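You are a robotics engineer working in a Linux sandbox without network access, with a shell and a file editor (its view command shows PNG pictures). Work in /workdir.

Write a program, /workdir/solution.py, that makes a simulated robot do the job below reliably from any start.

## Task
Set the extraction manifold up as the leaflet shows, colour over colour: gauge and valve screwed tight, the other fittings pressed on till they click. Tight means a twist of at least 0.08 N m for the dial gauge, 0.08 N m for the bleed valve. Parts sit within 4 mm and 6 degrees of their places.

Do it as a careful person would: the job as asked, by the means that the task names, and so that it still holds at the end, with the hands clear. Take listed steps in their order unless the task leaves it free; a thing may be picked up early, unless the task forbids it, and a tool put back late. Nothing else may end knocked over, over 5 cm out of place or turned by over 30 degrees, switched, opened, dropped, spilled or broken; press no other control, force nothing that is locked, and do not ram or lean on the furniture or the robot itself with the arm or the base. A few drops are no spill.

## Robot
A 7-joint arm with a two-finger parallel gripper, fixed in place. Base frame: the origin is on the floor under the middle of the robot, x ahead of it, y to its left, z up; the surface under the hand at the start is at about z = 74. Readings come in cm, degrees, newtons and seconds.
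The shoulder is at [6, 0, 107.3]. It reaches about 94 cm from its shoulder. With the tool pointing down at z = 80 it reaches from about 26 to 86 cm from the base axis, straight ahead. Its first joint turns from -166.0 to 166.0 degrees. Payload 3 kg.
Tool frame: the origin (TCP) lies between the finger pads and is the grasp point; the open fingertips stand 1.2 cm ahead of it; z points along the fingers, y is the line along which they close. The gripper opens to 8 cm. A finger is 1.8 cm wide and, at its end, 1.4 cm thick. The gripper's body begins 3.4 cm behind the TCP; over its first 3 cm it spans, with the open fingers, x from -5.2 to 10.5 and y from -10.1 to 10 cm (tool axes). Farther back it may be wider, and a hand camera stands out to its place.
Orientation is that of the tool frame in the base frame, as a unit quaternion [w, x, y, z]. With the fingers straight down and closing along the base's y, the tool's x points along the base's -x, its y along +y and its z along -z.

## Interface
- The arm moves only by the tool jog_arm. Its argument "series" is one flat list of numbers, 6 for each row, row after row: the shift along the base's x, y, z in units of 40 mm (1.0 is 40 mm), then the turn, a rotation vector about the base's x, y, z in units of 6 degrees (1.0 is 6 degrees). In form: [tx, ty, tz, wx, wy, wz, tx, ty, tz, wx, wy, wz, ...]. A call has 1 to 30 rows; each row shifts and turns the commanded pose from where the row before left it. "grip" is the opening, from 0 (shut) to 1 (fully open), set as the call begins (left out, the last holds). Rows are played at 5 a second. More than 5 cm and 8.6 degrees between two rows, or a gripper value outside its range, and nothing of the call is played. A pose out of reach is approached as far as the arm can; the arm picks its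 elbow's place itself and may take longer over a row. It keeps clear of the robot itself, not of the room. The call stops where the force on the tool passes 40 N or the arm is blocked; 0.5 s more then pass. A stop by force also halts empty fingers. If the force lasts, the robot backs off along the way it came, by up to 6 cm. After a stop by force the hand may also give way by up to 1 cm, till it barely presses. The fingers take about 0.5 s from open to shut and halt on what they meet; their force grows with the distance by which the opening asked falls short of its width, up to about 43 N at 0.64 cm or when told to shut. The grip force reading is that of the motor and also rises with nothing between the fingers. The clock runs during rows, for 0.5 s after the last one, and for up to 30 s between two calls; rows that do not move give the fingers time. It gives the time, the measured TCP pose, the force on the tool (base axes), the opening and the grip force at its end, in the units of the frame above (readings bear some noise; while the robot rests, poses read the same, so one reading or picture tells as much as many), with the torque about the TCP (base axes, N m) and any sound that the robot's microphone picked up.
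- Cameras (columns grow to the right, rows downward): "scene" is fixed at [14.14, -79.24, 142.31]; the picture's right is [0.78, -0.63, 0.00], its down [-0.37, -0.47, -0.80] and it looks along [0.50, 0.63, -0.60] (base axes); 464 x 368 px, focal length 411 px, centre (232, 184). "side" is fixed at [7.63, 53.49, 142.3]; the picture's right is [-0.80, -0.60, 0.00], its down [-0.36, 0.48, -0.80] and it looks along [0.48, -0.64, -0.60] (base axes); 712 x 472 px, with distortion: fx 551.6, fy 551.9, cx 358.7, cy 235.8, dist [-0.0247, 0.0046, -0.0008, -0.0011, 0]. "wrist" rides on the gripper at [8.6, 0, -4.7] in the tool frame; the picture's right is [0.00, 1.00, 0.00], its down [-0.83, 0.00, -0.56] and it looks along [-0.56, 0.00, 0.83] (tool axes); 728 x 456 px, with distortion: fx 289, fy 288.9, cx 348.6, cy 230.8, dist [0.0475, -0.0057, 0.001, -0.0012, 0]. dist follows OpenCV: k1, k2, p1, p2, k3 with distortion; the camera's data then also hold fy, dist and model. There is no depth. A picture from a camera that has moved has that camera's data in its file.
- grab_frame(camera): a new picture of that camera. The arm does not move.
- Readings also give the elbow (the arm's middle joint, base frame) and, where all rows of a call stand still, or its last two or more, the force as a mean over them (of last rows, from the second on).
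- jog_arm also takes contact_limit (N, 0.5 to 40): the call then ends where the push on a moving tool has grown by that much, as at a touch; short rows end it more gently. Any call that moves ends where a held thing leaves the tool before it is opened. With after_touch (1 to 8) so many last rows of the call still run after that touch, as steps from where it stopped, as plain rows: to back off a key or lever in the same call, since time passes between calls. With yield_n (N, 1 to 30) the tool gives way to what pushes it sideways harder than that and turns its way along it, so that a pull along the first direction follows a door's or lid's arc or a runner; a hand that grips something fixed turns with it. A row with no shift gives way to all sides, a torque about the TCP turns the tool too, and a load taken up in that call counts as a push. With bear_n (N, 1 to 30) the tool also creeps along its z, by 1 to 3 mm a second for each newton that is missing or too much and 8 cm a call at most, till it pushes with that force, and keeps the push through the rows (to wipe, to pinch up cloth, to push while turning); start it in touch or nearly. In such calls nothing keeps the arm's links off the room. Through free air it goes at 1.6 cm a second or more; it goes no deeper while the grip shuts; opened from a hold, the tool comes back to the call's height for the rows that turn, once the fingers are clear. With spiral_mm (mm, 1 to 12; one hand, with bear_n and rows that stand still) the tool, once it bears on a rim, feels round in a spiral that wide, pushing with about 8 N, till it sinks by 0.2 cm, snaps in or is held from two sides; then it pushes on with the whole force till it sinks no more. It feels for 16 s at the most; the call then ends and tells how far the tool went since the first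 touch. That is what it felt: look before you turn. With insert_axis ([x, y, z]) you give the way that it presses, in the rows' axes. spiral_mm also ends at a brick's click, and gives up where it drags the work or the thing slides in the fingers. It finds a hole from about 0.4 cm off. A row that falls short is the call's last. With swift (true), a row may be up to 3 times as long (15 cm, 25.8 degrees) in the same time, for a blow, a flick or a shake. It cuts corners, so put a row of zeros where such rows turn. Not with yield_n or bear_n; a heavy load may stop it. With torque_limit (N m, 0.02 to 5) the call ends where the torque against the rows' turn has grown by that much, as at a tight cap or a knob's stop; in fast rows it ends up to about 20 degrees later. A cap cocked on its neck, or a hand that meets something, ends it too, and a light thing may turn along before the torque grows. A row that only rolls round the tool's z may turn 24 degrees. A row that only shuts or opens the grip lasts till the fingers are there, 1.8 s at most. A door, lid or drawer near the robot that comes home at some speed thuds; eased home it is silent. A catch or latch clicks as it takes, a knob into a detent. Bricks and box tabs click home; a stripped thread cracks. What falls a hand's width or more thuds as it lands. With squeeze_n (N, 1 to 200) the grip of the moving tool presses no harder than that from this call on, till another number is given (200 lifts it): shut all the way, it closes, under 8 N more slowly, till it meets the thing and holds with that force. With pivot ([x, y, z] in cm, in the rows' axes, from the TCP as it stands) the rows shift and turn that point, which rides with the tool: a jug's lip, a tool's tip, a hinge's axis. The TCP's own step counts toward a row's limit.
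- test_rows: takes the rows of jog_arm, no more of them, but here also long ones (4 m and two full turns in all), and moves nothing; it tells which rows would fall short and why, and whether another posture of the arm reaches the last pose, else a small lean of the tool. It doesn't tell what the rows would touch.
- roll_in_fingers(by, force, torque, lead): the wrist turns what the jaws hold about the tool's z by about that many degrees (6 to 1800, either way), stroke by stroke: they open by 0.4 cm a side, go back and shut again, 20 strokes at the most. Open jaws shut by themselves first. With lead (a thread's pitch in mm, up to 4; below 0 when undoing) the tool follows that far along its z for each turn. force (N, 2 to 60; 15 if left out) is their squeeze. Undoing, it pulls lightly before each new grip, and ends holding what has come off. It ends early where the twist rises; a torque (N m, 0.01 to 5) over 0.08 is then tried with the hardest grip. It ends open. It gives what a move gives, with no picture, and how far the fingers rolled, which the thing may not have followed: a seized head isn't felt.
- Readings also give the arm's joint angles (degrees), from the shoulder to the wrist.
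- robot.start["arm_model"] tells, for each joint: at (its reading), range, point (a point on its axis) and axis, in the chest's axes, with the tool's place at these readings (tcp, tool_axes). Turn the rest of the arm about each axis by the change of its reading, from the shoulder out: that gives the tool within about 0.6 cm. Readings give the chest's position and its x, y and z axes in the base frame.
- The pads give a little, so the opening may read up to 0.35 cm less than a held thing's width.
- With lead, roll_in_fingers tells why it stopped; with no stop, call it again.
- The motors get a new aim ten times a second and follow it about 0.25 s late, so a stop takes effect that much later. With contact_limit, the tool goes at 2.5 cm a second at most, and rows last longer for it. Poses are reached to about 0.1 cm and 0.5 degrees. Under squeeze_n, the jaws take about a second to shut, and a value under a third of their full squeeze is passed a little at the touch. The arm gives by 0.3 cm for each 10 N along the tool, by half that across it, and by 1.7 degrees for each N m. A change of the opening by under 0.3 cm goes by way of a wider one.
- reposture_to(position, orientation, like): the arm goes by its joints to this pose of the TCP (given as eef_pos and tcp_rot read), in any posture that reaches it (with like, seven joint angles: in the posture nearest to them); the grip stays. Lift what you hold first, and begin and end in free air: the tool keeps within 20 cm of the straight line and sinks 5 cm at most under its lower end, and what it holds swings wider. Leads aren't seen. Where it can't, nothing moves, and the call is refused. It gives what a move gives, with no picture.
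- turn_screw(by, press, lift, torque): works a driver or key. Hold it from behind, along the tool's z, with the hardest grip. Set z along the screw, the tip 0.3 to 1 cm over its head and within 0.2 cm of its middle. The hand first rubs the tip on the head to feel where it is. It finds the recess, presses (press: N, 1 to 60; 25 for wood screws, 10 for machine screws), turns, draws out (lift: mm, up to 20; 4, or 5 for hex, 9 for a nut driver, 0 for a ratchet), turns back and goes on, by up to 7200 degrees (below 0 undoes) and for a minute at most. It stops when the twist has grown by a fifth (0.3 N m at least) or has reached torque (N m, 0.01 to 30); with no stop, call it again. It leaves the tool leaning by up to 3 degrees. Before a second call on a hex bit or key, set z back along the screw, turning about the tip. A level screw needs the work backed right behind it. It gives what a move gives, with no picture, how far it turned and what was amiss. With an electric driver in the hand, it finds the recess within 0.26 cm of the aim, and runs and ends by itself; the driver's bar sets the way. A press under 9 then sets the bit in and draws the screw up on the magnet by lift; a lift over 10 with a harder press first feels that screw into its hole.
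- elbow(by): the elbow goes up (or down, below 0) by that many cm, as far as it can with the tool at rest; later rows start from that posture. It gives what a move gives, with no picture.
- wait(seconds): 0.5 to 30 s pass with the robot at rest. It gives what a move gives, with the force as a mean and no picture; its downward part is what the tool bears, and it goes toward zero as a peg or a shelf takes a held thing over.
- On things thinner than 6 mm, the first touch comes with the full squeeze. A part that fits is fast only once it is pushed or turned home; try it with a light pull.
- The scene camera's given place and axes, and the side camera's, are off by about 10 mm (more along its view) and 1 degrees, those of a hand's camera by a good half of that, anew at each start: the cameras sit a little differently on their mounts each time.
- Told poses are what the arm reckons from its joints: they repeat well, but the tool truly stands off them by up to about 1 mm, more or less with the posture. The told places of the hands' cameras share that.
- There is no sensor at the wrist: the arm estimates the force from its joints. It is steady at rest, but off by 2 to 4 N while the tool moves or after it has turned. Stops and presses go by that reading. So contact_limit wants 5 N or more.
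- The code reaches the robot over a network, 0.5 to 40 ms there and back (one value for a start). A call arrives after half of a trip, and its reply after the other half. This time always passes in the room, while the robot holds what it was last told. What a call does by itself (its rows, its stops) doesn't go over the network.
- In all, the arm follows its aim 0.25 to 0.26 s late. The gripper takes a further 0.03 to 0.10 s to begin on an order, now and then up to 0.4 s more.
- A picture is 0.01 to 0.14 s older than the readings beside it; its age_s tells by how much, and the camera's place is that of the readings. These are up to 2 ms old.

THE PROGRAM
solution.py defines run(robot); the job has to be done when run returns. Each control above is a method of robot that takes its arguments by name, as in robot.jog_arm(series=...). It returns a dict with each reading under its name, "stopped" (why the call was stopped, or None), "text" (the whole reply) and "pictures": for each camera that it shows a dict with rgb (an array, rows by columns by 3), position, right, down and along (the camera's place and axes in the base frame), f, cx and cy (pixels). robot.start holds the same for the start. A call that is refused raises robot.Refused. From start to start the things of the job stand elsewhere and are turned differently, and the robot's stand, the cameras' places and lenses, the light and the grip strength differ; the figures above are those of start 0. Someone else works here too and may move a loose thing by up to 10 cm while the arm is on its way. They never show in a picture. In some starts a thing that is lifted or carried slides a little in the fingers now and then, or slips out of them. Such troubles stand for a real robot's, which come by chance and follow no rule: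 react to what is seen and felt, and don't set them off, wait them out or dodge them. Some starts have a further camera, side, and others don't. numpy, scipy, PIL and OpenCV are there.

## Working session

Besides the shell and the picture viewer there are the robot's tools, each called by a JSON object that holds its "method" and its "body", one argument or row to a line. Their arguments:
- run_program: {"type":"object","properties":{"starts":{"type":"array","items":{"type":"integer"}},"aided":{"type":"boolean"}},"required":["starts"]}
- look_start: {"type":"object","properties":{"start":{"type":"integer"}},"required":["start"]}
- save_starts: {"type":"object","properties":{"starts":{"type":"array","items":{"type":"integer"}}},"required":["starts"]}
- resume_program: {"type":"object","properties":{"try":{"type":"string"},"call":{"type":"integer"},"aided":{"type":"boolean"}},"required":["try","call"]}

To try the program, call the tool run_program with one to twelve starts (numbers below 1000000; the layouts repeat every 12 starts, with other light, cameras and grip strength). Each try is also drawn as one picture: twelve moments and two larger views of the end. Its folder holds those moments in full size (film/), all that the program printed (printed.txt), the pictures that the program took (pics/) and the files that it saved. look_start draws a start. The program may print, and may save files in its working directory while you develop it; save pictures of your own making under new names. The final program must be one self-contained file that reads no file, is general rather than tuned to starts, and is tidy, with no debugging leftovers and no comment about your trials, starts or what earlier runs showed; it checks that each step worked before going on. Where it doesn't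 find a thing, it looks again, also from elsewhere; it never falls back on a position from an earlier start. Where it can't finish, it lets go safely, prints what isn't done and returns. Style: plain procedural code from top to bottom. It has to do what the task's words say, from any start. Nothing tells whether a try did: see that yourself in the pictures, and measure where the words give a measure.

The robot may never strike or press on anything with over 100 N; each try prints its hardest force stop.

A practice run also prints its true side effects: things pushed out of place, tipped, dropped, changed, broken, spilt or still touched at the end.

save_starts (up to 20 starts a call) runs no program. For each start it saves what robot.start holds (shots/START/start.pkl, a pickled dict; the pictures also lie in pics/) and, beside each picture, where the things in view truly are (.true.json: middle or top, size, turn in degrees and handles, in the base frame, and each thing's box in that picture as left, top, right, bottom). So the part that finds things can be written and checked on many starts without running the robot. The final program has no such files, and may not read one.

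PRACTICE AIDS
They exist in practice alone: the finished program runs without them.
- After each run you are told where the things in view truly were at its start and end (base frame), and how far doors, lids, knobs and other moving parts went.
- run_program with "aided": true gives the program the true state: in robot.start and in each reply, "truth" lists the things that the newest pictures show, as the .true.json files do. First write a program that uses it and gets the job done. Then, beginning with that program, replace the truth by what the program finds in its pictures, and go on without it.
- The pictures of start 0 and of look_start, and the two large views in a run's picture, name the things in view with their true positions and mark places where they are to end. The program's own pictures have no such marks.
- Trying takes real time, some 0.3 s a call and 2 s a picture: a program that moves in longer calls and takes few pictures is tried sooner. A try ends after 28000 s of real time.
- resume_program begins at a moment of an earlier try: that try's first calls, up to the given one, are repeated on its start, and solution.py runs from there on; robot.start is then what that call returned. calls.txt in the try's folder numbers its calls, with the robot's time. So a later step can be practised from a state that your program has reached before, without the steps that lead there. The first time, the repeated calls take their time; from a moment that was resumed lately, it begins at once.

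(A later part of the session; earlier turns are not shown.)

View /workdir/o.png

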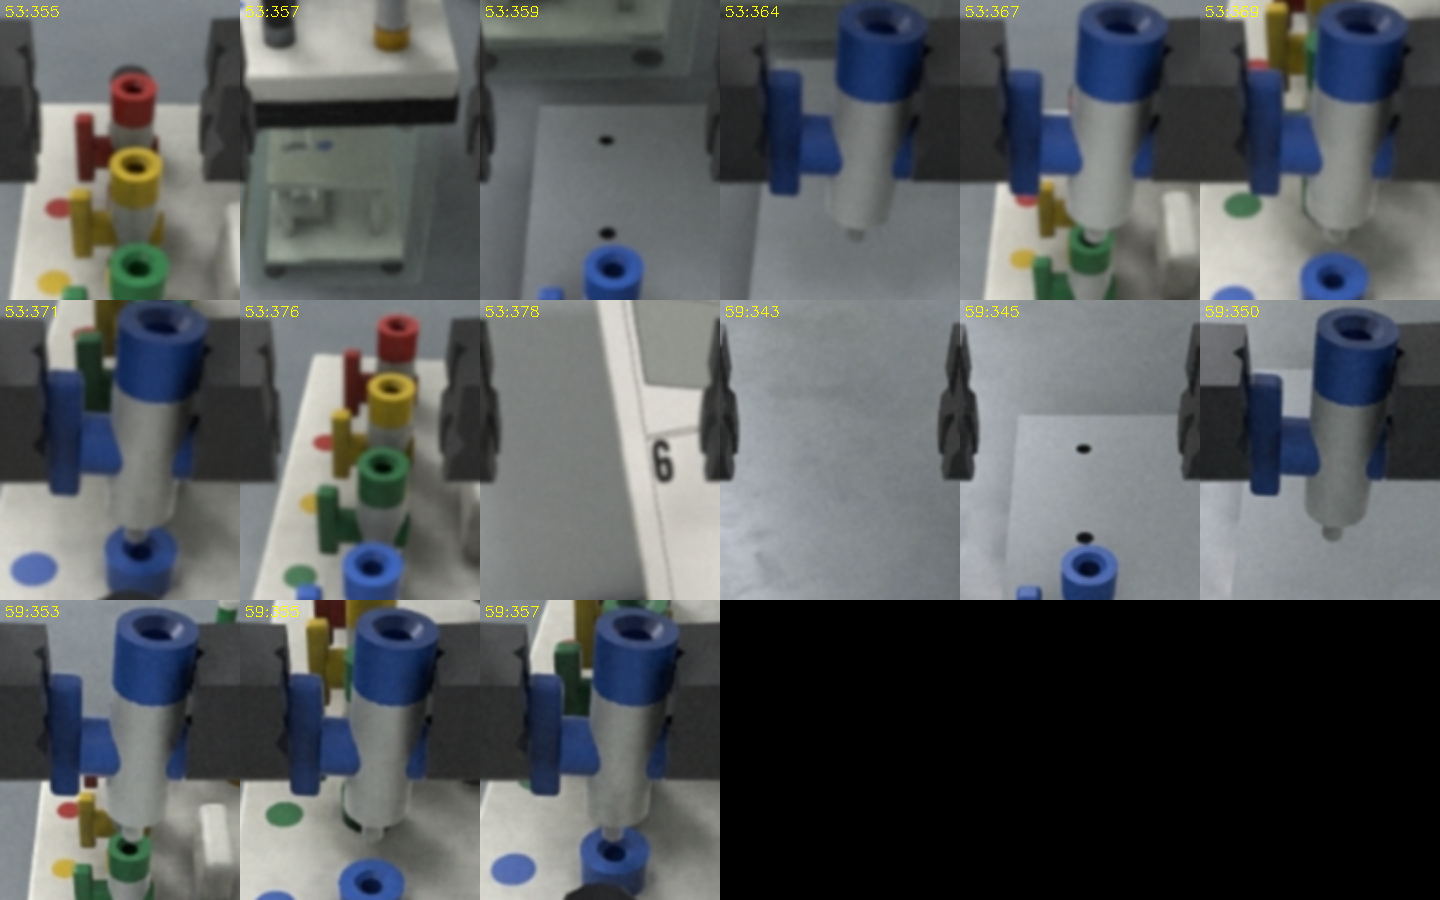

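```bash
cd /workdir && ls && wc -l src/*.py && cat dev/mk.sh
```

```text
dev
o.png
pics
runs
shots
solution.py
src
src_v1
src_v2
src_v3
src_v4
start0
v
   15 src/a_head.py
   85 src/b_models.py
  115 src/c_geom.py
  215 src/d_fit.py
   98 src/e_search.py
  165 src/f_arm.py
  195 src/g_look.py
  234 src/g_stray.py
  570 src/h_job.py
 1692 total
#!/bin/bash
cd /workdir; cat src/*.py "$@" > solution.py
```

```bash
cd /workdir && cat src/h_job.py
```

```text
# ---------------------------------------------------------------- the steps of the leaflet

def add(name, solids, marks=(), base=None, slot=(0, 0, 0)):
    """marks: the paints by which a part is found if it goes astray; base, slot: where it stands at first."""
    thing = make_thing(name, solids, None, IN_SLOT if base else ON_BENCH)
    thing.marks, thing.base, thing.slot = marks, base, pose(slot)
    world.things.append(thing)
    return thing


def holds_at(point, width, yaws, leans=(0, 7, 14, 21), firm=True):
    """Grasps on an upright part that is so thick between the fingers, the plainest first.
    A grasp that is not firm serves only to take the part out of a tight spot."""
    return [Record(pose=hand_pose(point, yaw, lean), width=width, firm=firm) for lean in leans for yaw in yaws]


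def make_step(part, way, holder, seat, depth, grasps, play, neck=None, ends=None, squeeze=200):
    """seat: the part's place in its holder's frame; depth: how far it goes in on the way there.
    play: by how much the fingers open wider than the part, to take it and to let it go.
    neck: how far from its tip a small part is taken when it lies.
    ends, for a round part: the ways that the hand may be turned on the holder."""
    return Record(part=part, way=way, holder=holder, seat=pose(seat), depth=depth, grasps=grasps, play=play,
                  neck=neck, ends=ends, squeeze=squeeze, point=grasps[0].pose[:3, 3], big=part.big,
                  lever=part.name.endswith("stopcock"), home=None, misses=[], stuck=False)


def leaflet_steps():
    """Lists the things on the bench, and what is to be done with them in the leaflet's order."""
    lid, rack, gasket = add("lid", LID, ["green"]), add("rack", RACK, ["green"]), add("gasket", GASKET, ["black"])
    tank, tray, stand, leaflet = add("tank", TANK), add("tray", TRAY), add("stand", STAND), add("leaflet", LEAFLET)
    leaflet.lean = pose(rot=turn("x", -LEAFLET_LEAN))
    leaflet.slack = slack_about(leaflet.lean, (1, 1, 0.2, 1, 0.2, 4))
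    any_way, outward, across, along = (0, 90, -90, 45, -45), (0, 20, -20, 40, -40), (90, -90), (0, 180)

    grasps = holds_at((0, 1.35, 8.7), 0.99, across, (0,))
    for width, yaws in (4.35, along), (0.99, across):
        grasps += holds_at((0, 1.35, 8.7), width, yaws, (0, -15, -30, -45, 25), False)
    steps = [make_step(rack, lower, tank, (0, 0, 1.0), 10.4, grasps, (2.4, 1.4))]
    for colour, x in zip(("red", "green", "blue", "yellow"), (-6.6, -2.2, 2.2, 6.6)):
        part = add(f"{colour} tube", tube(colour), [colour], stand, (x, 2.4, 0.6))
        steps.append(make_step(part, drop_in, rack, (ROW_X[colour], ROW_Y, 0.35), 4.3,
                               holds_at((0, 0, 8.2), 1.56, outward), (1.25, 0.35), 7.9, (0,), squeeze=20))
    grasps = [grasp for x in (2.5, 1.0, -0.5) for grasp in holds_at((x, -5.0, 1.8), 1.21, across, (0,))]
    for x, y, yaws in (0, 5, across), (0, -5, across), (10.25, 0, along), (-10.25, 0, along):
        grasps += holds_at((x, y, 1.8), 1.21, yaws, (0, -25), False)
    steps.append(make_step(gasket, hook_over, tank, (0, 0, 10.8), 0.6, grasps, (2.2, 1.2)))
    grasps = holds_at((-0.25, 0.95, 5.35), 0.99, across, (0,))
    grasps += holds_at((-1.1, 1.0, 5.35), 3.15, along, (0, -15, -30, 15), False)
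    steps.append(make_step(lid, hook_in, gasket, (0, 0, -1.6), 2.65, grasps, (0.9, 0.6)))
    gauge = add("gauge", GAUGE, ["black", "white"], tray, (-7.8, 2.7, 1.2))
    steps.append(make_step(gauge, screw, lid, (-7.2, 2.8, 3.8), 0.8, holds_at((0, 0, 3.1), 4.05, any_way, (0,)),
                           (1.45, 1.45), 2.9, outward, squeeze=30))
    valve = add("valve", VALVE, ["brass"], tray, (0, 2.7, 1.2))
    steps.append(make_step(valve, screw, lid, (3.4, 2.8, 3.8), 0.8, holds_at((0, 0, 3.5), 2.31, any_way, (0,)),
                           (1.3, 1.3), 2.9, outward, squeeze=30))
    nipple = add("nipple", NIPPLE, ["brass"], tray, (4.4, 2.7, 1.2))
    nipple.slack = (0.04, 0.04, 0.03, 0.3, 0.3, 1)
    steps.append(make_step(nipple, press, lid, (8.4, 2.8, 3.9), 0.7, holds_at((0, 0, 2.9), 1.34, any_way),
                           (1.45, 0.85), 2.6, any_way))
    for name, y, x in (("left stopper", -2.7, -8.0), ("right stopper", 2.7, 8.0)):
        steps.append(make_step(add(name, STOPPER, ["black"], tray, (8.8, y, 1.3)), press, lid, (x, ROW_Y, 3.9), 0.7,
                               holds_at((0, 0, 2.15), 1.12, any_way), (1.7, 0.8), 2.05, any_way))
    for colour, x in zip(COLOURS, (-8.8, -4.4, 0, 4.4)):
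        part = add(f"{colour} stopcock", stopcock(colour), [colour], tray, (x, -2.7, 1.3))
        part.slack = (0.3, 0.3, 0.05, 1, 1, 1)
        grasps = holds_at((0, -0.42, 3.0), 2.25, across) + holds_at((0, 0, 3.6), 1.13, along, (0, 7))
        steps.append(make_step(part, press, lid, (ROW_X[colour], ROW_Y, 3.9), 0.7, grasps, (1.25, 0.43), 2.9))
    for colour, x in zip(COLOURS, (-6.6, -2.2, 2.2, 6.6)):
        part = add(f"{colour} cartridge", cartridge(colour), [colour], stand, (x, -2.4, 0.6))
        steps.append(make_step(part, press, lid, (ROW_X[colour], ROW_Y, 7.2), 0.7, holds_at((0, 0, 5.6), 1.45, outward),
                               (1.85, 1.55), 5.2, across))
    return steps


# ---------------------------------------------------------------- choosing a grasp

ALL_ROUND = sorted(range(-165, 181, 15), key=abs)
LEANS = (-40, -35, -25, -15, 0, 15, 22)


def upright(thing, point):
    """The thing's pose, set upright about one of its points."""
    return flat_pose(*apply(thing.pose, point), yaw_of(thing.pose)) @ pose(np.negative(point))


def stands(step):
    return step.big or tilt_of(step.part.pose) < 30


def rest_of(step):
    """The part's pose where it rests. A slight tilt is the picture's own error."""
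    slight = tilt_of(step.part.pose) < (4 if step.part.astray else 8)
    return upright(step.part, step.point) if slight else step.part.pose


def seat_of(step, spin=0):
    return spun(upright(step.holder, step.seat[:3, 3]) @ step.seat, spin)


def slant(grasp):
    """The angle between the fingers and the part's axis."""
    return 180 - tilt_of(grasp)


def slanted(grasp):
    return slant(grasp) > 27


def askew(step, grasp):
    """Tells whether the part must be taken anew before it is made fast: a screw is turned about the fingers'
    axis, and a lever points the right way only if the fingers have squared it."""
    if step.lever:
        return slanted(grasp) or min(abs(grasp[:2, 1])) > 0.1
    return step.way is screw and slant(grasp) > 3


def shortfall(step, grasp):
    """How far above its seat a tube is let go: the hand has no room to go deeper."""
    return 0 if step.way is not drop_in else 2.2 if slanted(grasp) else 0.45


def best_spin(step, grasp, width):
    """The turn of the part in its seat that leaves the hand enough room, or else the most, and that room."""
    yaw = np.degrees(np.arctan2(-grasp[1, 1], -grasp[0, 1]))
    ends = ALL_ROUND if slanted(grasp) and not step.big else step.ends
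    spins = [end - yaw for end in ends] if ends else [0]
    tools = [raised(seat_of(step, spin) @ grasp, shortfall(step, grasp)) for spin in spins]
    rooms = [min(0.3, room_at(tool, width + step.play[1], step.part)) for tool in tools]
    best = int(np.argmax(rooms - 0.1 * np.linspace(0, 1, len(rooms))))
    return spins[best], rooms[best]


def reaching_down(step, point, yaw, lean):
    """A tool pose at a point of a fallen part, whose fingers close level: across the part at yaw 0."""
    along = step.part.pose[:3, 0 if tilt_of(step.part.pose) > 160 else 2]
    rot = turn("z", np.degrees(np.arctan2(along[1], along[0])) + yaw) @ turn("y", -lean) @ DOWN
    return pose(apply(step.part.pose, point), rot)


def level_grasp(step, tool, width, firm):
    """The grasp at this tool pose, raised till the fingertips are clear of what the part lies on."""
    tips = apply(tool, finger_points(width + step.play[0]))
    spare = max(tool[2, 3], apply(step.part.pose, (0, 0, step.neck / 2))[2]) - 0.3 - tips[:, 2].min()
    lift = 0
    for _ in range(3):
        lift = min(spare, lift + max(0, 0.11 - clearance(tips + (0, 0, lift), step.part)))
    return Record(pose=inverse(step.part.pose) @ raised(tool, lift), width=width, firm=firm)


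def neck_grasps(step):
    """Grasps across a fallen part's neck. Those that point most nearly along the part come first."""
    yaws = range(0, 360, 30 if tilt_of(step.part.pose) > 160 and not step.lever else 180)
    tools = [reaching_down(step, (*step.point[:2], step.neck), yaw, lean) for yaw in yaws for lean in LEANS]
    return sorted((level_grasp(step, tool, step.grasps[0].width, True) for tool in tools),
                  key=lambda grasp: slant(grasp.pose))


def makeshift_grasps(step):
    """Grasps anywhere on a fallen part and at any angle, good enough to lift it out of a tight spot."""
    skin, grasps = skin_of(step.part), []
    for yaw, lean, share, aside in product(sorted(range(0, 360, 20), key=lambda yaw: -abs(np.cos(np.radians(yaw)))),
                                           (0, -30, 20), (0.6, 0.95, 0.3), (0, 0.55, -0.55)):
        tool = reaching_down(step, (0, 0, share * skin[:, 2].max()), yaw, lean) @ pose((aside, 0, 0))
        points = apply(inverse(tool) @ step.part.pose, skin)
        between = points[(abs(points[:, 0]) < 1.0) & (points[:, 2] < 1.2), 1]
        if len(between) and 0.9 < np.ptp(between) < 8 - step.play[0]:
            tool = tool @ pose((0, (between.min() + between.max()) / 2, 0))
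            grasps.append(level_grasp(step, tool, np.ptp(between), False))
    return grasps


def merit_of(step, grasp):
    """The room that the grasp leaves where the part rests. A grasp that has missed before counts less."""
    tool = rest_of(step) @ grasp.pose
    room = room_at(tool, grasp.width + step.play[0], step.part)
    misses = sum(close(tool, miss, 0.6, 4) for miss in step.misses)
    return (min(0.3, room) if stands(step) else 3 * min(0.08, room)) - 0.5 * misses


def merit_at_end(step, grasp):
    """The room that the grasp leaves where it takes the part. A grasp that calls for a second one counts less."""
    if not grasp.firm:
        return min(0.3, room_at(step.home @ grasp.pose, grasp.width + step.play[1], step.part)) - 0.5
    return max(-0.5, best_spin(step, grasp.pose, grasp.width)[1] if slant(grasp.pose) < 78 else -1)


def best_grasp(step):
    """The plainest grasp that leaves enough room at both ends of the way, or else the one that leaves most."""
    best, most, roomiest = None, -np.inf, -np.inf
    for rank, grasp in enumerate(step.grasps if stands(step) else neck_grasps(step)):
        merit = merit_of(step, grasp)
        if merit - 0.015 * rank + 0.3 > most:
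            total = merit - 0.015 * rank + merit_at_end(step, grasp)
            if total > most:
                best, most, roomiest = grasp, total, merit
    if stands(step) or roomiest > 0:
        return best
    return max([best] + makeshift_grasps(step), key=lambda grasp: merit_of(step, grasp))


# ---------------------------------------------------------------- picking a part up

HOVER = 4.5


def still_there(step, view):
    """Finds the part anew. Tells whether it is still where it was."""
    part, before = step.part, step.part.pose
    if step.big and not part.astray:
        return stays(part, view)
    if part.base:
        sort_by_colour(part.base, view, part.base.pose)
        if not seen(part.base, view):
            spotted(part.base, view)
    if seen(part, view, None if part.base else ASTRAY, FAINT if part.base else 0.3):
        if step.lever and stands(step):
            twist = difference(part.pose, lever_pose(part, view, ALL_ROUND))[5]
            part.pose = spun(part.pose, twist * (abs(twist) > 8))
        return close(before, part.pose, 0.8, 8)
    if not part.base or stays(part.base, view):
        find_stray(part)
    return False


def short_of(step, grasp, distance):
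    """The tool pose so far short of the grasp: along the part's axis, or above it if it lies."""
    rest = rest_of(step)
    return pose(distance * rest[:3, 2] if stands(step) else (0, 0, distance)) @ rest @ grasp.pose


def hover_over(step):
    """Brings the open fingers just above the part, and returns the grasp to take it with."""
    part = step.part
    for _ in range(5):
        grasp = best_grasp(step)
        grip = (grasp.width + step.play[0]) / 8
        if ((part.astray or still_there(step, look_down_from(rest_of(step) @ grasp.pose, grip=grip)))
                and still_there(step, look_from(short_of(step, grasp, HOVER), grip=grip))):
            return grasp if stands(step) else best_grasp(step)
    raise Trouble(f"the {part.name} does not stay in one place")


def pick(step, grasp):
    part, target, clear = step.part, rest_of(step) @ grasp.pose, short_of(step, grasp, 3)
    step.misses.append(target)
    travel(short_of(step, grasp, HOVER - 1))
    touched = move(target, pace=1, contact_limit=10)
    if touched and arm.pose[2, 3] > target[2, 3] + 0.2 or not close(arm.pose, target, 0.35, 2):
        raise Trouble(f"the fingers did not get round the {part.name}")
    lag = step_pose(difference(target, arm.pose) * (1, 0, 1, 0, 1, 0))
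    set_fingers(0, step.squeeze)
    width = arm.opening
    if not (grasp.width - 0.25 if grasp.firm else 0.5) < width < grasp.width + 0.25:
        set_fingers(grasp.width + step.play[0])
        if not step.big and width < 0.5:
            find_stray(part)
        raise Trouble(f"the fingers closed to {width} cm, which is not the {part.name}")
    step.misses.pop()
    arm.held, arm.width, arm.hold, arm.source = part, width, inverse(grasp.pose @ lag), (part.base, part.pose)
    arm.firm, part.base, part.astray = grasp.firm, None, part.astray and slanted(grasp.pose)
    move(clear, pace=1.5)
    check_hold(step, look())


def check_hold(step, view):
    """Measures how the part sits in the fingers: it may have slid, swivelled or twisted between them.
    On a small part, slight changes are the picture's own error."""
    part, tool = arm.held, tool_of(view)
    if step.lever and not slanted(inverse(arm.hold)):
        guesses = part.pose, lever_pose(part, view, ALL_ROUND[:7], (0, 0.4, 0.8, 1.2))
        fits = [fitted(part, view, guess, (0.06, 0.1, 0.3, 0.05, 1, 20)) for guess in guesses]
        turned = fits[int(fits[1][1] > fits[0][1] + 0.1)][0]
        if abs(difference(part.pose, turned)[5]) > 4.7:
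            part.pose, arm.hold, arm.width = turned, inverse(tool) @ turned, arm.opening
    square = pose(rot=turn("y", np.degrees(np.arctan2(-arm.hold[0, 2], -arm.hold[2, 2]))))
    hold = inverse(square) @ arm.hold
    slack = slack_about(hold, (0.3, 0.05, 0.2, 0.5, 4, 3) if step.big else (0.06, 0.1, 0.4, 0.05, 2, 1))
    where, support = fitted(part, view, part.pose, slack)
    if support < 0.55:
        for slide in 0.5, 1.0, -0.5:
            other, better = fitted(part, view, part.pose @ pose((0, 0, -slide)), slack)
            if better > max(support + 0.2, 0.6):
                where, support = other, better
    if support > BORNE_OUT:
        change = difference(np.eye(4), inverse(tool @ square) @ where @ inverse(hold))
        if not step.big:
            change[abs(change) < (0.2, np.inf, 0.17, np.inf, 3, np.inf)] = 0
        arm.hold = square @ step_pose(change) @ hold
        part.pose = tool @ arm.hold


# ---------------------------------------------------------------- bringing it to its place

def landmark_of(step):
    """What shows best where the seat is. The tank is of glass, but the rack fits closely in it."""
    return next((rider for rider in riders(step.holder) if rider.name == "rack"), step.holder)


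def bring(step):
    """Holds the part just above its seat, and returns the seat as a close picture shows it.
    A big part hides its seat, which was looked at before it was picked up."""
    arrived = np.linalg.norm(arm.held.pose[:2, 3] - seat_of(step)[:2, 3]) < 1
    if not arrived:
        move(raised(arm.aim, 5), pace=2.5)
    for _ in range(4):
        aslant, spin = slanted(inverse(arm.hold)), best_spin(step, inverse(arm.hold), arm.width)[0]
        above = aloft(seat_of(step) @ hand_pose(step.point) if aslant else seat_of(step, spin) @ inverse(arm.hold))
        if not (arrived or step.big or stays(landmark_of(step), look_from(above))):
            continue
        view = look_from(raised(seat_of(step, spin) @ inverse(arm.hold), step.depth + 1.2))
        check_hold(step, view)
        if step.big or aslant or stays(landmark_of(step), view):
            return seat_of(step, spin)
        arrived = False
    raise Trouble(f"the {step.holder.name} does not stay in one place")


def sink(step, seat, force, beyond):
    """Lowers the part toward its seat till it meets something. Returns how far above the seat it is then."""
    target = seat @ inverse(arm.hold)
    if not close(arm.aim, raised(target, step.depth + 0.4), 0.06, 0.5):
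        travel(raised(target, step.depth + 0.4))
    move(raised(target, -beyond), pace=0.4 if step.depth > 2 else 0.2, contact_limit=force)
    return arm.held.pose[2, 3] - seat[2, 3]


def feel_in(step, seat, force, beyond):
    """Lowers the part into the opening. Where it meets the rim, it tries beside that point, chiefly in the
    direction in which a part can slide between the fingers."""
    axes = 0.25 * turn("z", yaw_of(seat @ inverse(arm.hold)))
    inside = 0.53 if step.way is screw else min(step.depth - 0.22, 0.75 + max(0, -beyond))
    shifts = [(0, 0), (1, 0), (-1, 0), (0, 0.8), (0, -0.8), (2, 0), (-2, 0), *np.multiply(CORNERS, (1, 0.8))]
    seats, heights = [pose(axes @ (x, y, 0)) @ seat for x, y in shifts], []
    for guess in seats:
        heights.append(sink(step, guess, force, beyond))
        if heights[-1] < inside or "snap" in arm.told:
            return
    lowest = int(np.argmin(heights))
    if heights[lowest] > min(inside + 0.25, max(heights) - 0.15):
        raise Trouble(f"the {step.part.name} does not go into its place")
    sink(step, seats[lowest], force, beyond)


def let_go(step, base):
    part, arm.held = arm.held, None
    part.base = base
    set_fingers(arm.width + step.play[1])
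    move(raised(arm.aim, HOVER), pace=1.5)


def lower(step, seat):
    """If an end of the rack meets the rim, the rack swivels in the fingers with little force.
    So a picture has to show that it is inside before it goes all the way down."""
    hold, height = arm.hold, sink(step, seat, 10, 0.7 - step.depth)
    check_hold(step, look())
    if height > step.depth - 0.45 or abs(difference(hold, arm.hold)[4]) > 1.8:
        raise Trouble("the rack has met the rim of the tank")
    move(raised(seat, -0.25) @ inverse(hold), pace=0.4, contact_limit=15)
    if arm.held.pose[2, 3] - seat[2, 3] > 0.75:
        raise Trouble("the rack does not go down into the tank")
    let_go(step, step.holder)


def tipped(seat, corner, outward, height, tilts):
    """The tool pose that holds the part tipped down toward its front right corner."""
    tilt = pose(corner, turn("y", tilts[0]) @ turn("x", tilts[1])) @ pose(np.negative(corner))
    return seat @ pose((outward[0], -outward[1], height)) @ tilt @ inverse(arm.hold)


def hook_over(step, seat):
    """The gasket's lip has only 1 mm to spare round the tank, so it is hooked over one corner first,
    drawn up against the two walls there, and then laid flat."""
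    corner = (10.6, -5.35, 0)
    travel(tipped(seat, corner, (0.4, 0.4), 1.2, (1.5, 3)))
    for outward, height, tilts in ((0.4, 0.15, (1.5, 3)), (-0.25, 0.15, (1.5, 3)), (-0.25, 0.25, (0, 0))):
        move(tipped(seat, corner, (outward, outward), height, tilts), pace=0.2, contact_limit=12)
    middle = arm.held.pose @ pose((0.12, -0.12, 0)) @ inverse(arm.hold)
    move(middle, raised(middle, -0.4), pace=0.1, contact_limit=8)
    if arm.held.pose[2, 3] - seat[2, 3] > 0.4:
        raise Trouble("the gasket does not go over the rim")
    let_go(step, step.holder)


def hook_in(step, seat):
    """The lid's legs have as little to spare inside the tank. One leg goes in and is drawn to the end wall,
    then the second; both are drawn to the front wall, and then the other two clear the back."""
    corner = (8.9, -3.65, 0)
    travel(tipped(seat, corner, (-0.35, -0.35), 3.2, (3.5, 9)))
    for outward, tilts in (((-0.35, -0.35), (3.5, 9)), ((0.17, -0.35), (3.5, 9)), ((0.17, -0.35), (0, 9)),
                           ((0.05, 0.25), (0, 9)), ((0.05, 0.3), (0, 0))):
        move(tipped(seat, corner, outward, 1.7, tilts), pace=0.2, contact_limit=14)
    move(tipped(seat, corner, (0, 0.1), 1.0, (0, 0)), pace=0.2, contact_limit=14)
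    move(tipped(seat, corner, (0, 0.1), -0.25, (0, 0)), pace=0.3, contact_limit=15)
    if arm.held.pose[2, 3] - seat[2, 3] > 0.4:
        raise Trouble("the lid does not go into the tank")
    let_go(step, step.holder)


def drop_in(step, seat):
    feel_in(step, seat, 13, -shortfall(step, inverse(arm.hold)))
    let_go(step, step.holder)


def press(step, seat):
    feel_in(step, seat, 14, 0.5)
    if "snap" not in arm.told:
        move(raised(arm.pose, -1.0), pace=0.15, contact_limit=25)
    if "snap" not in arm.told:
        raise Trouble(f"the {step.part.name} did not click")
    move(raised(arm.pose, 0.03))
    let_go(step, step.holder)


def screw(step, seat):
    feel_in(step, seat, 8, 0.0)
    part, arm.held = arm.held, None
    part.base, part.pose = step.holder, seat
    for _ in range(4):
        if "rose to the torque" not in arm.told and arm.opening > 1:
            note(arm.robot.roll_in_fingers(by=1800, force=15, torque=0.12, lead=1.0))
    arm.aim = arm.pose
    move(raised(arm.aim, HOVER), pace=1.5)
    if "rose to the torque" not in arm.told:
        step.stuck = in_place(step, seat)
        raise Trouble(f"the {part.name} does not get tight")


# ---------------------------------------------------------------- taking a part anew

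def set_in(step, seat):
    """Stands the part loosely in its place, from where it can be taken with a better grasp."""
    feel_in(step, seat, 7, -0.38 if step.lever else 0)
    let_go(step, None)
    step.part.pose, step.part.astray = raised(seat_of(step) if step.ends else seat, 0.2), True


def set_down(step, tool, base=None):
    travel(raised(tool, 3))
    move(tool, pace=0.4, contact_limit=8)
    let_go(step, base)


def free_spot(step):
    """The tool pose that lays a small part on the freest spot of the bench, as flat as the hand allows and with
    its top away from the robot."""
    spots = block((44, 64), (-40, 24), (world.level + 2,) * 2, 4)
    spot = max(spots, key=lambda p: min(17, gap(p[None], others(step.part))) - np.hypot(p[0] - 50, p[1] + 8) / 30)
    choices = []
    for yaw in range(0, 360, 30):
        for lean in range(-45, 46, 5):
            tool = pose(spot, turn("z", yaw) @ turn("y", -lean) @ DOWN)
            where = tool @ arm.hold
            ends = [apply(where, (x, y, z))[2] - radius * np.sin(np.radians(tilt_of(where)))
                    for _, x, y, z0, z1, radius, *_ in step.part.solids for z in (z0, z1)]
            touch = world.level - min(ends)
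            hand = np.r_[apply(tool, HAND)[:, 2] - 0.85, apply(tool, finger_points(arm.width))[:, 2] - 0.1]
            lift = max(touch, world.level - hand.min())
            cost = abs(tilt_of(where) - 90) / 15 + lift - touch + abs(np.arctan2(where[1, 2], where[0, 2])) / 2
            choices.append((cost, raised(tool, lift)))
    tools = (tool for _, tool in sorted(choices, key=lambda choice: choice[0]))
    tool = next((tool for tool in tools if room_at(tool, arm.width + step.play[1], step.part) > 0), None)
    if tool is None:
        raise Trouble(f"there is no room to lay the {step.part.name} down")
    return tool


def lay_down(step):
    set_down(step, step.home @ inverse(arm.hold) if step.big else free_spot(step))
    find_stray(step.part)


# ---------------------------------------------------------------- the whole job

def in_place(step, seat):
    """Tells whether a picture shows the part in its seat."""
    part = step.part
    part.pose, part.astray = seat, False
    from_afar = step.big or slanted(inverse(arm.hold))
    view = look_from(raised(seat_of(step) @ hand_pose(step.point), 10)) if from_afar else look()
    slack = (0.3, 0.3, 0.3, 2, 2, 2) if step.big else (0.05, 0.05, 0.4, 1, 1, 3)
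    shown = seen(part, view, slack, BORNE_OUT if step.big else FAINT)
    return (shown or step.way is drop_in and colour_share(part, view, seat) > 0.6) and close(seat, part.pose, 0.45, 5)


def sight_seat(step):
    """Looks at a big part's seat while the hand is still empty."""
    for _ in range(4):
        above = flat_pose(*step.holder.pose[:2, 3], world.level, yaw_of(step.holder.pose)) @ hand_pose((0, -5, 25), 90)
        if stays(landmark_of(step), look_down_from(above, grip=1)):
            return
    raise Trouble(f"the {step.holder.name} does not stay in one place")


def attempt(step):
    """Takes the part to its place, or to where it can be grasped better. Tells whether the step is done."""
    if arm.held is None:
        if step.part.near is not None:
            find_stray(step.part)
        if step.big and np.linalg.norm(step.part.pose[:2, 3] - step.holder.pose[:2, 3]) > 18:
            sight_seat(step)
        grasp, seat, where = hover_over(step), seat_of(step), step.part.pose
        if step.big and close(seat, where, 0.25, 1.2):
            return True
        if step.way is drop_in and close(spun(seat, yaw_of(inverse(seat) @ where)), where, 0.4, 5):
            return True
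        pick(step, grasp)
    grasp = inverse(arm.hold)
    if not arm.firm or slant(grasp) > 78 or slant(grasp) > 60 and best_spin(step, grasp, arm.width)[1] < 0:
        lay_down(step)
        return False
    seat = bring(step)
    if step.lever:  # it cannot be turned any more once it has clicked
        check_hold(step, look_from(raised(seat, step.depth + 0.4) @ inverse(arm.hold)))
    if askew(step, inverse(arm.hold)):
        set_in(step, seat)
        return False
    step.way(step, seat)
    if not in_place(step, seat):
        raise Trouble(f"the {step.part.name} is not seen in its place")
    return True


def mount(step):
    part, failures, step.home = step.part, 0, step.part.pose
    for _ in range(12):
        arm.told, done = "", False
        try:
            done = attempt(step)
        except Trouble as trouble:
            print(f"Trouble: {trouble}.")
            failures = failures + 1 if arm.held else 0
            if failures >= (2 if step.big else 3):  # it may not sit in the fingers as it seems to
                failures, arm.firm = 0, False
        if not done and ("snap" in arm.told or "rose to the torque" in arm.told):  # pulling would lift the lid
            if arm.held:
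                let_go(step, step.holder)
            part.pose, done = seat_of(step), True
        if done:
            part.base, part.astray = step.holder, False
            return
        if step.stuck:
            break
        if part.base is step.holder:
            part.base, part.astray = None, True
    raise Trouble(f"the {part.name} could not be put in its place")


def withdraw(step):
    """Puts back what the hand still holds, and takes the hand clear of everything."""
    try:
        if arm.held:
            set_down(step, arm.source[1] @ inverse(arm.hold), arm.source[0])
        move(within_reach(raised(arm.aim, max(0, aloft(arm.aim)[2, 3] - arm.aim[2, 3]))))
    except Trouble as trouble:
        print(f"The hand may not be clear: {trouble}.")


def run(robot):
    arm.robot = robot
    note(robot.start)
    arm.aim = arm.pose
    steps, done = leaflet_steps(), 0
    try:
        survey(world.things[0])
        for step in steps:
            mount(step)
            done += 1
    except (Trouble, robot.Refused) as trouble:
        print(f"Stopped: {trouble}. Not done: {', '.join(step.part.name for step in steps[done:])}.")
    withdraw(steps[min(done, len(steps) - 1)])
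```

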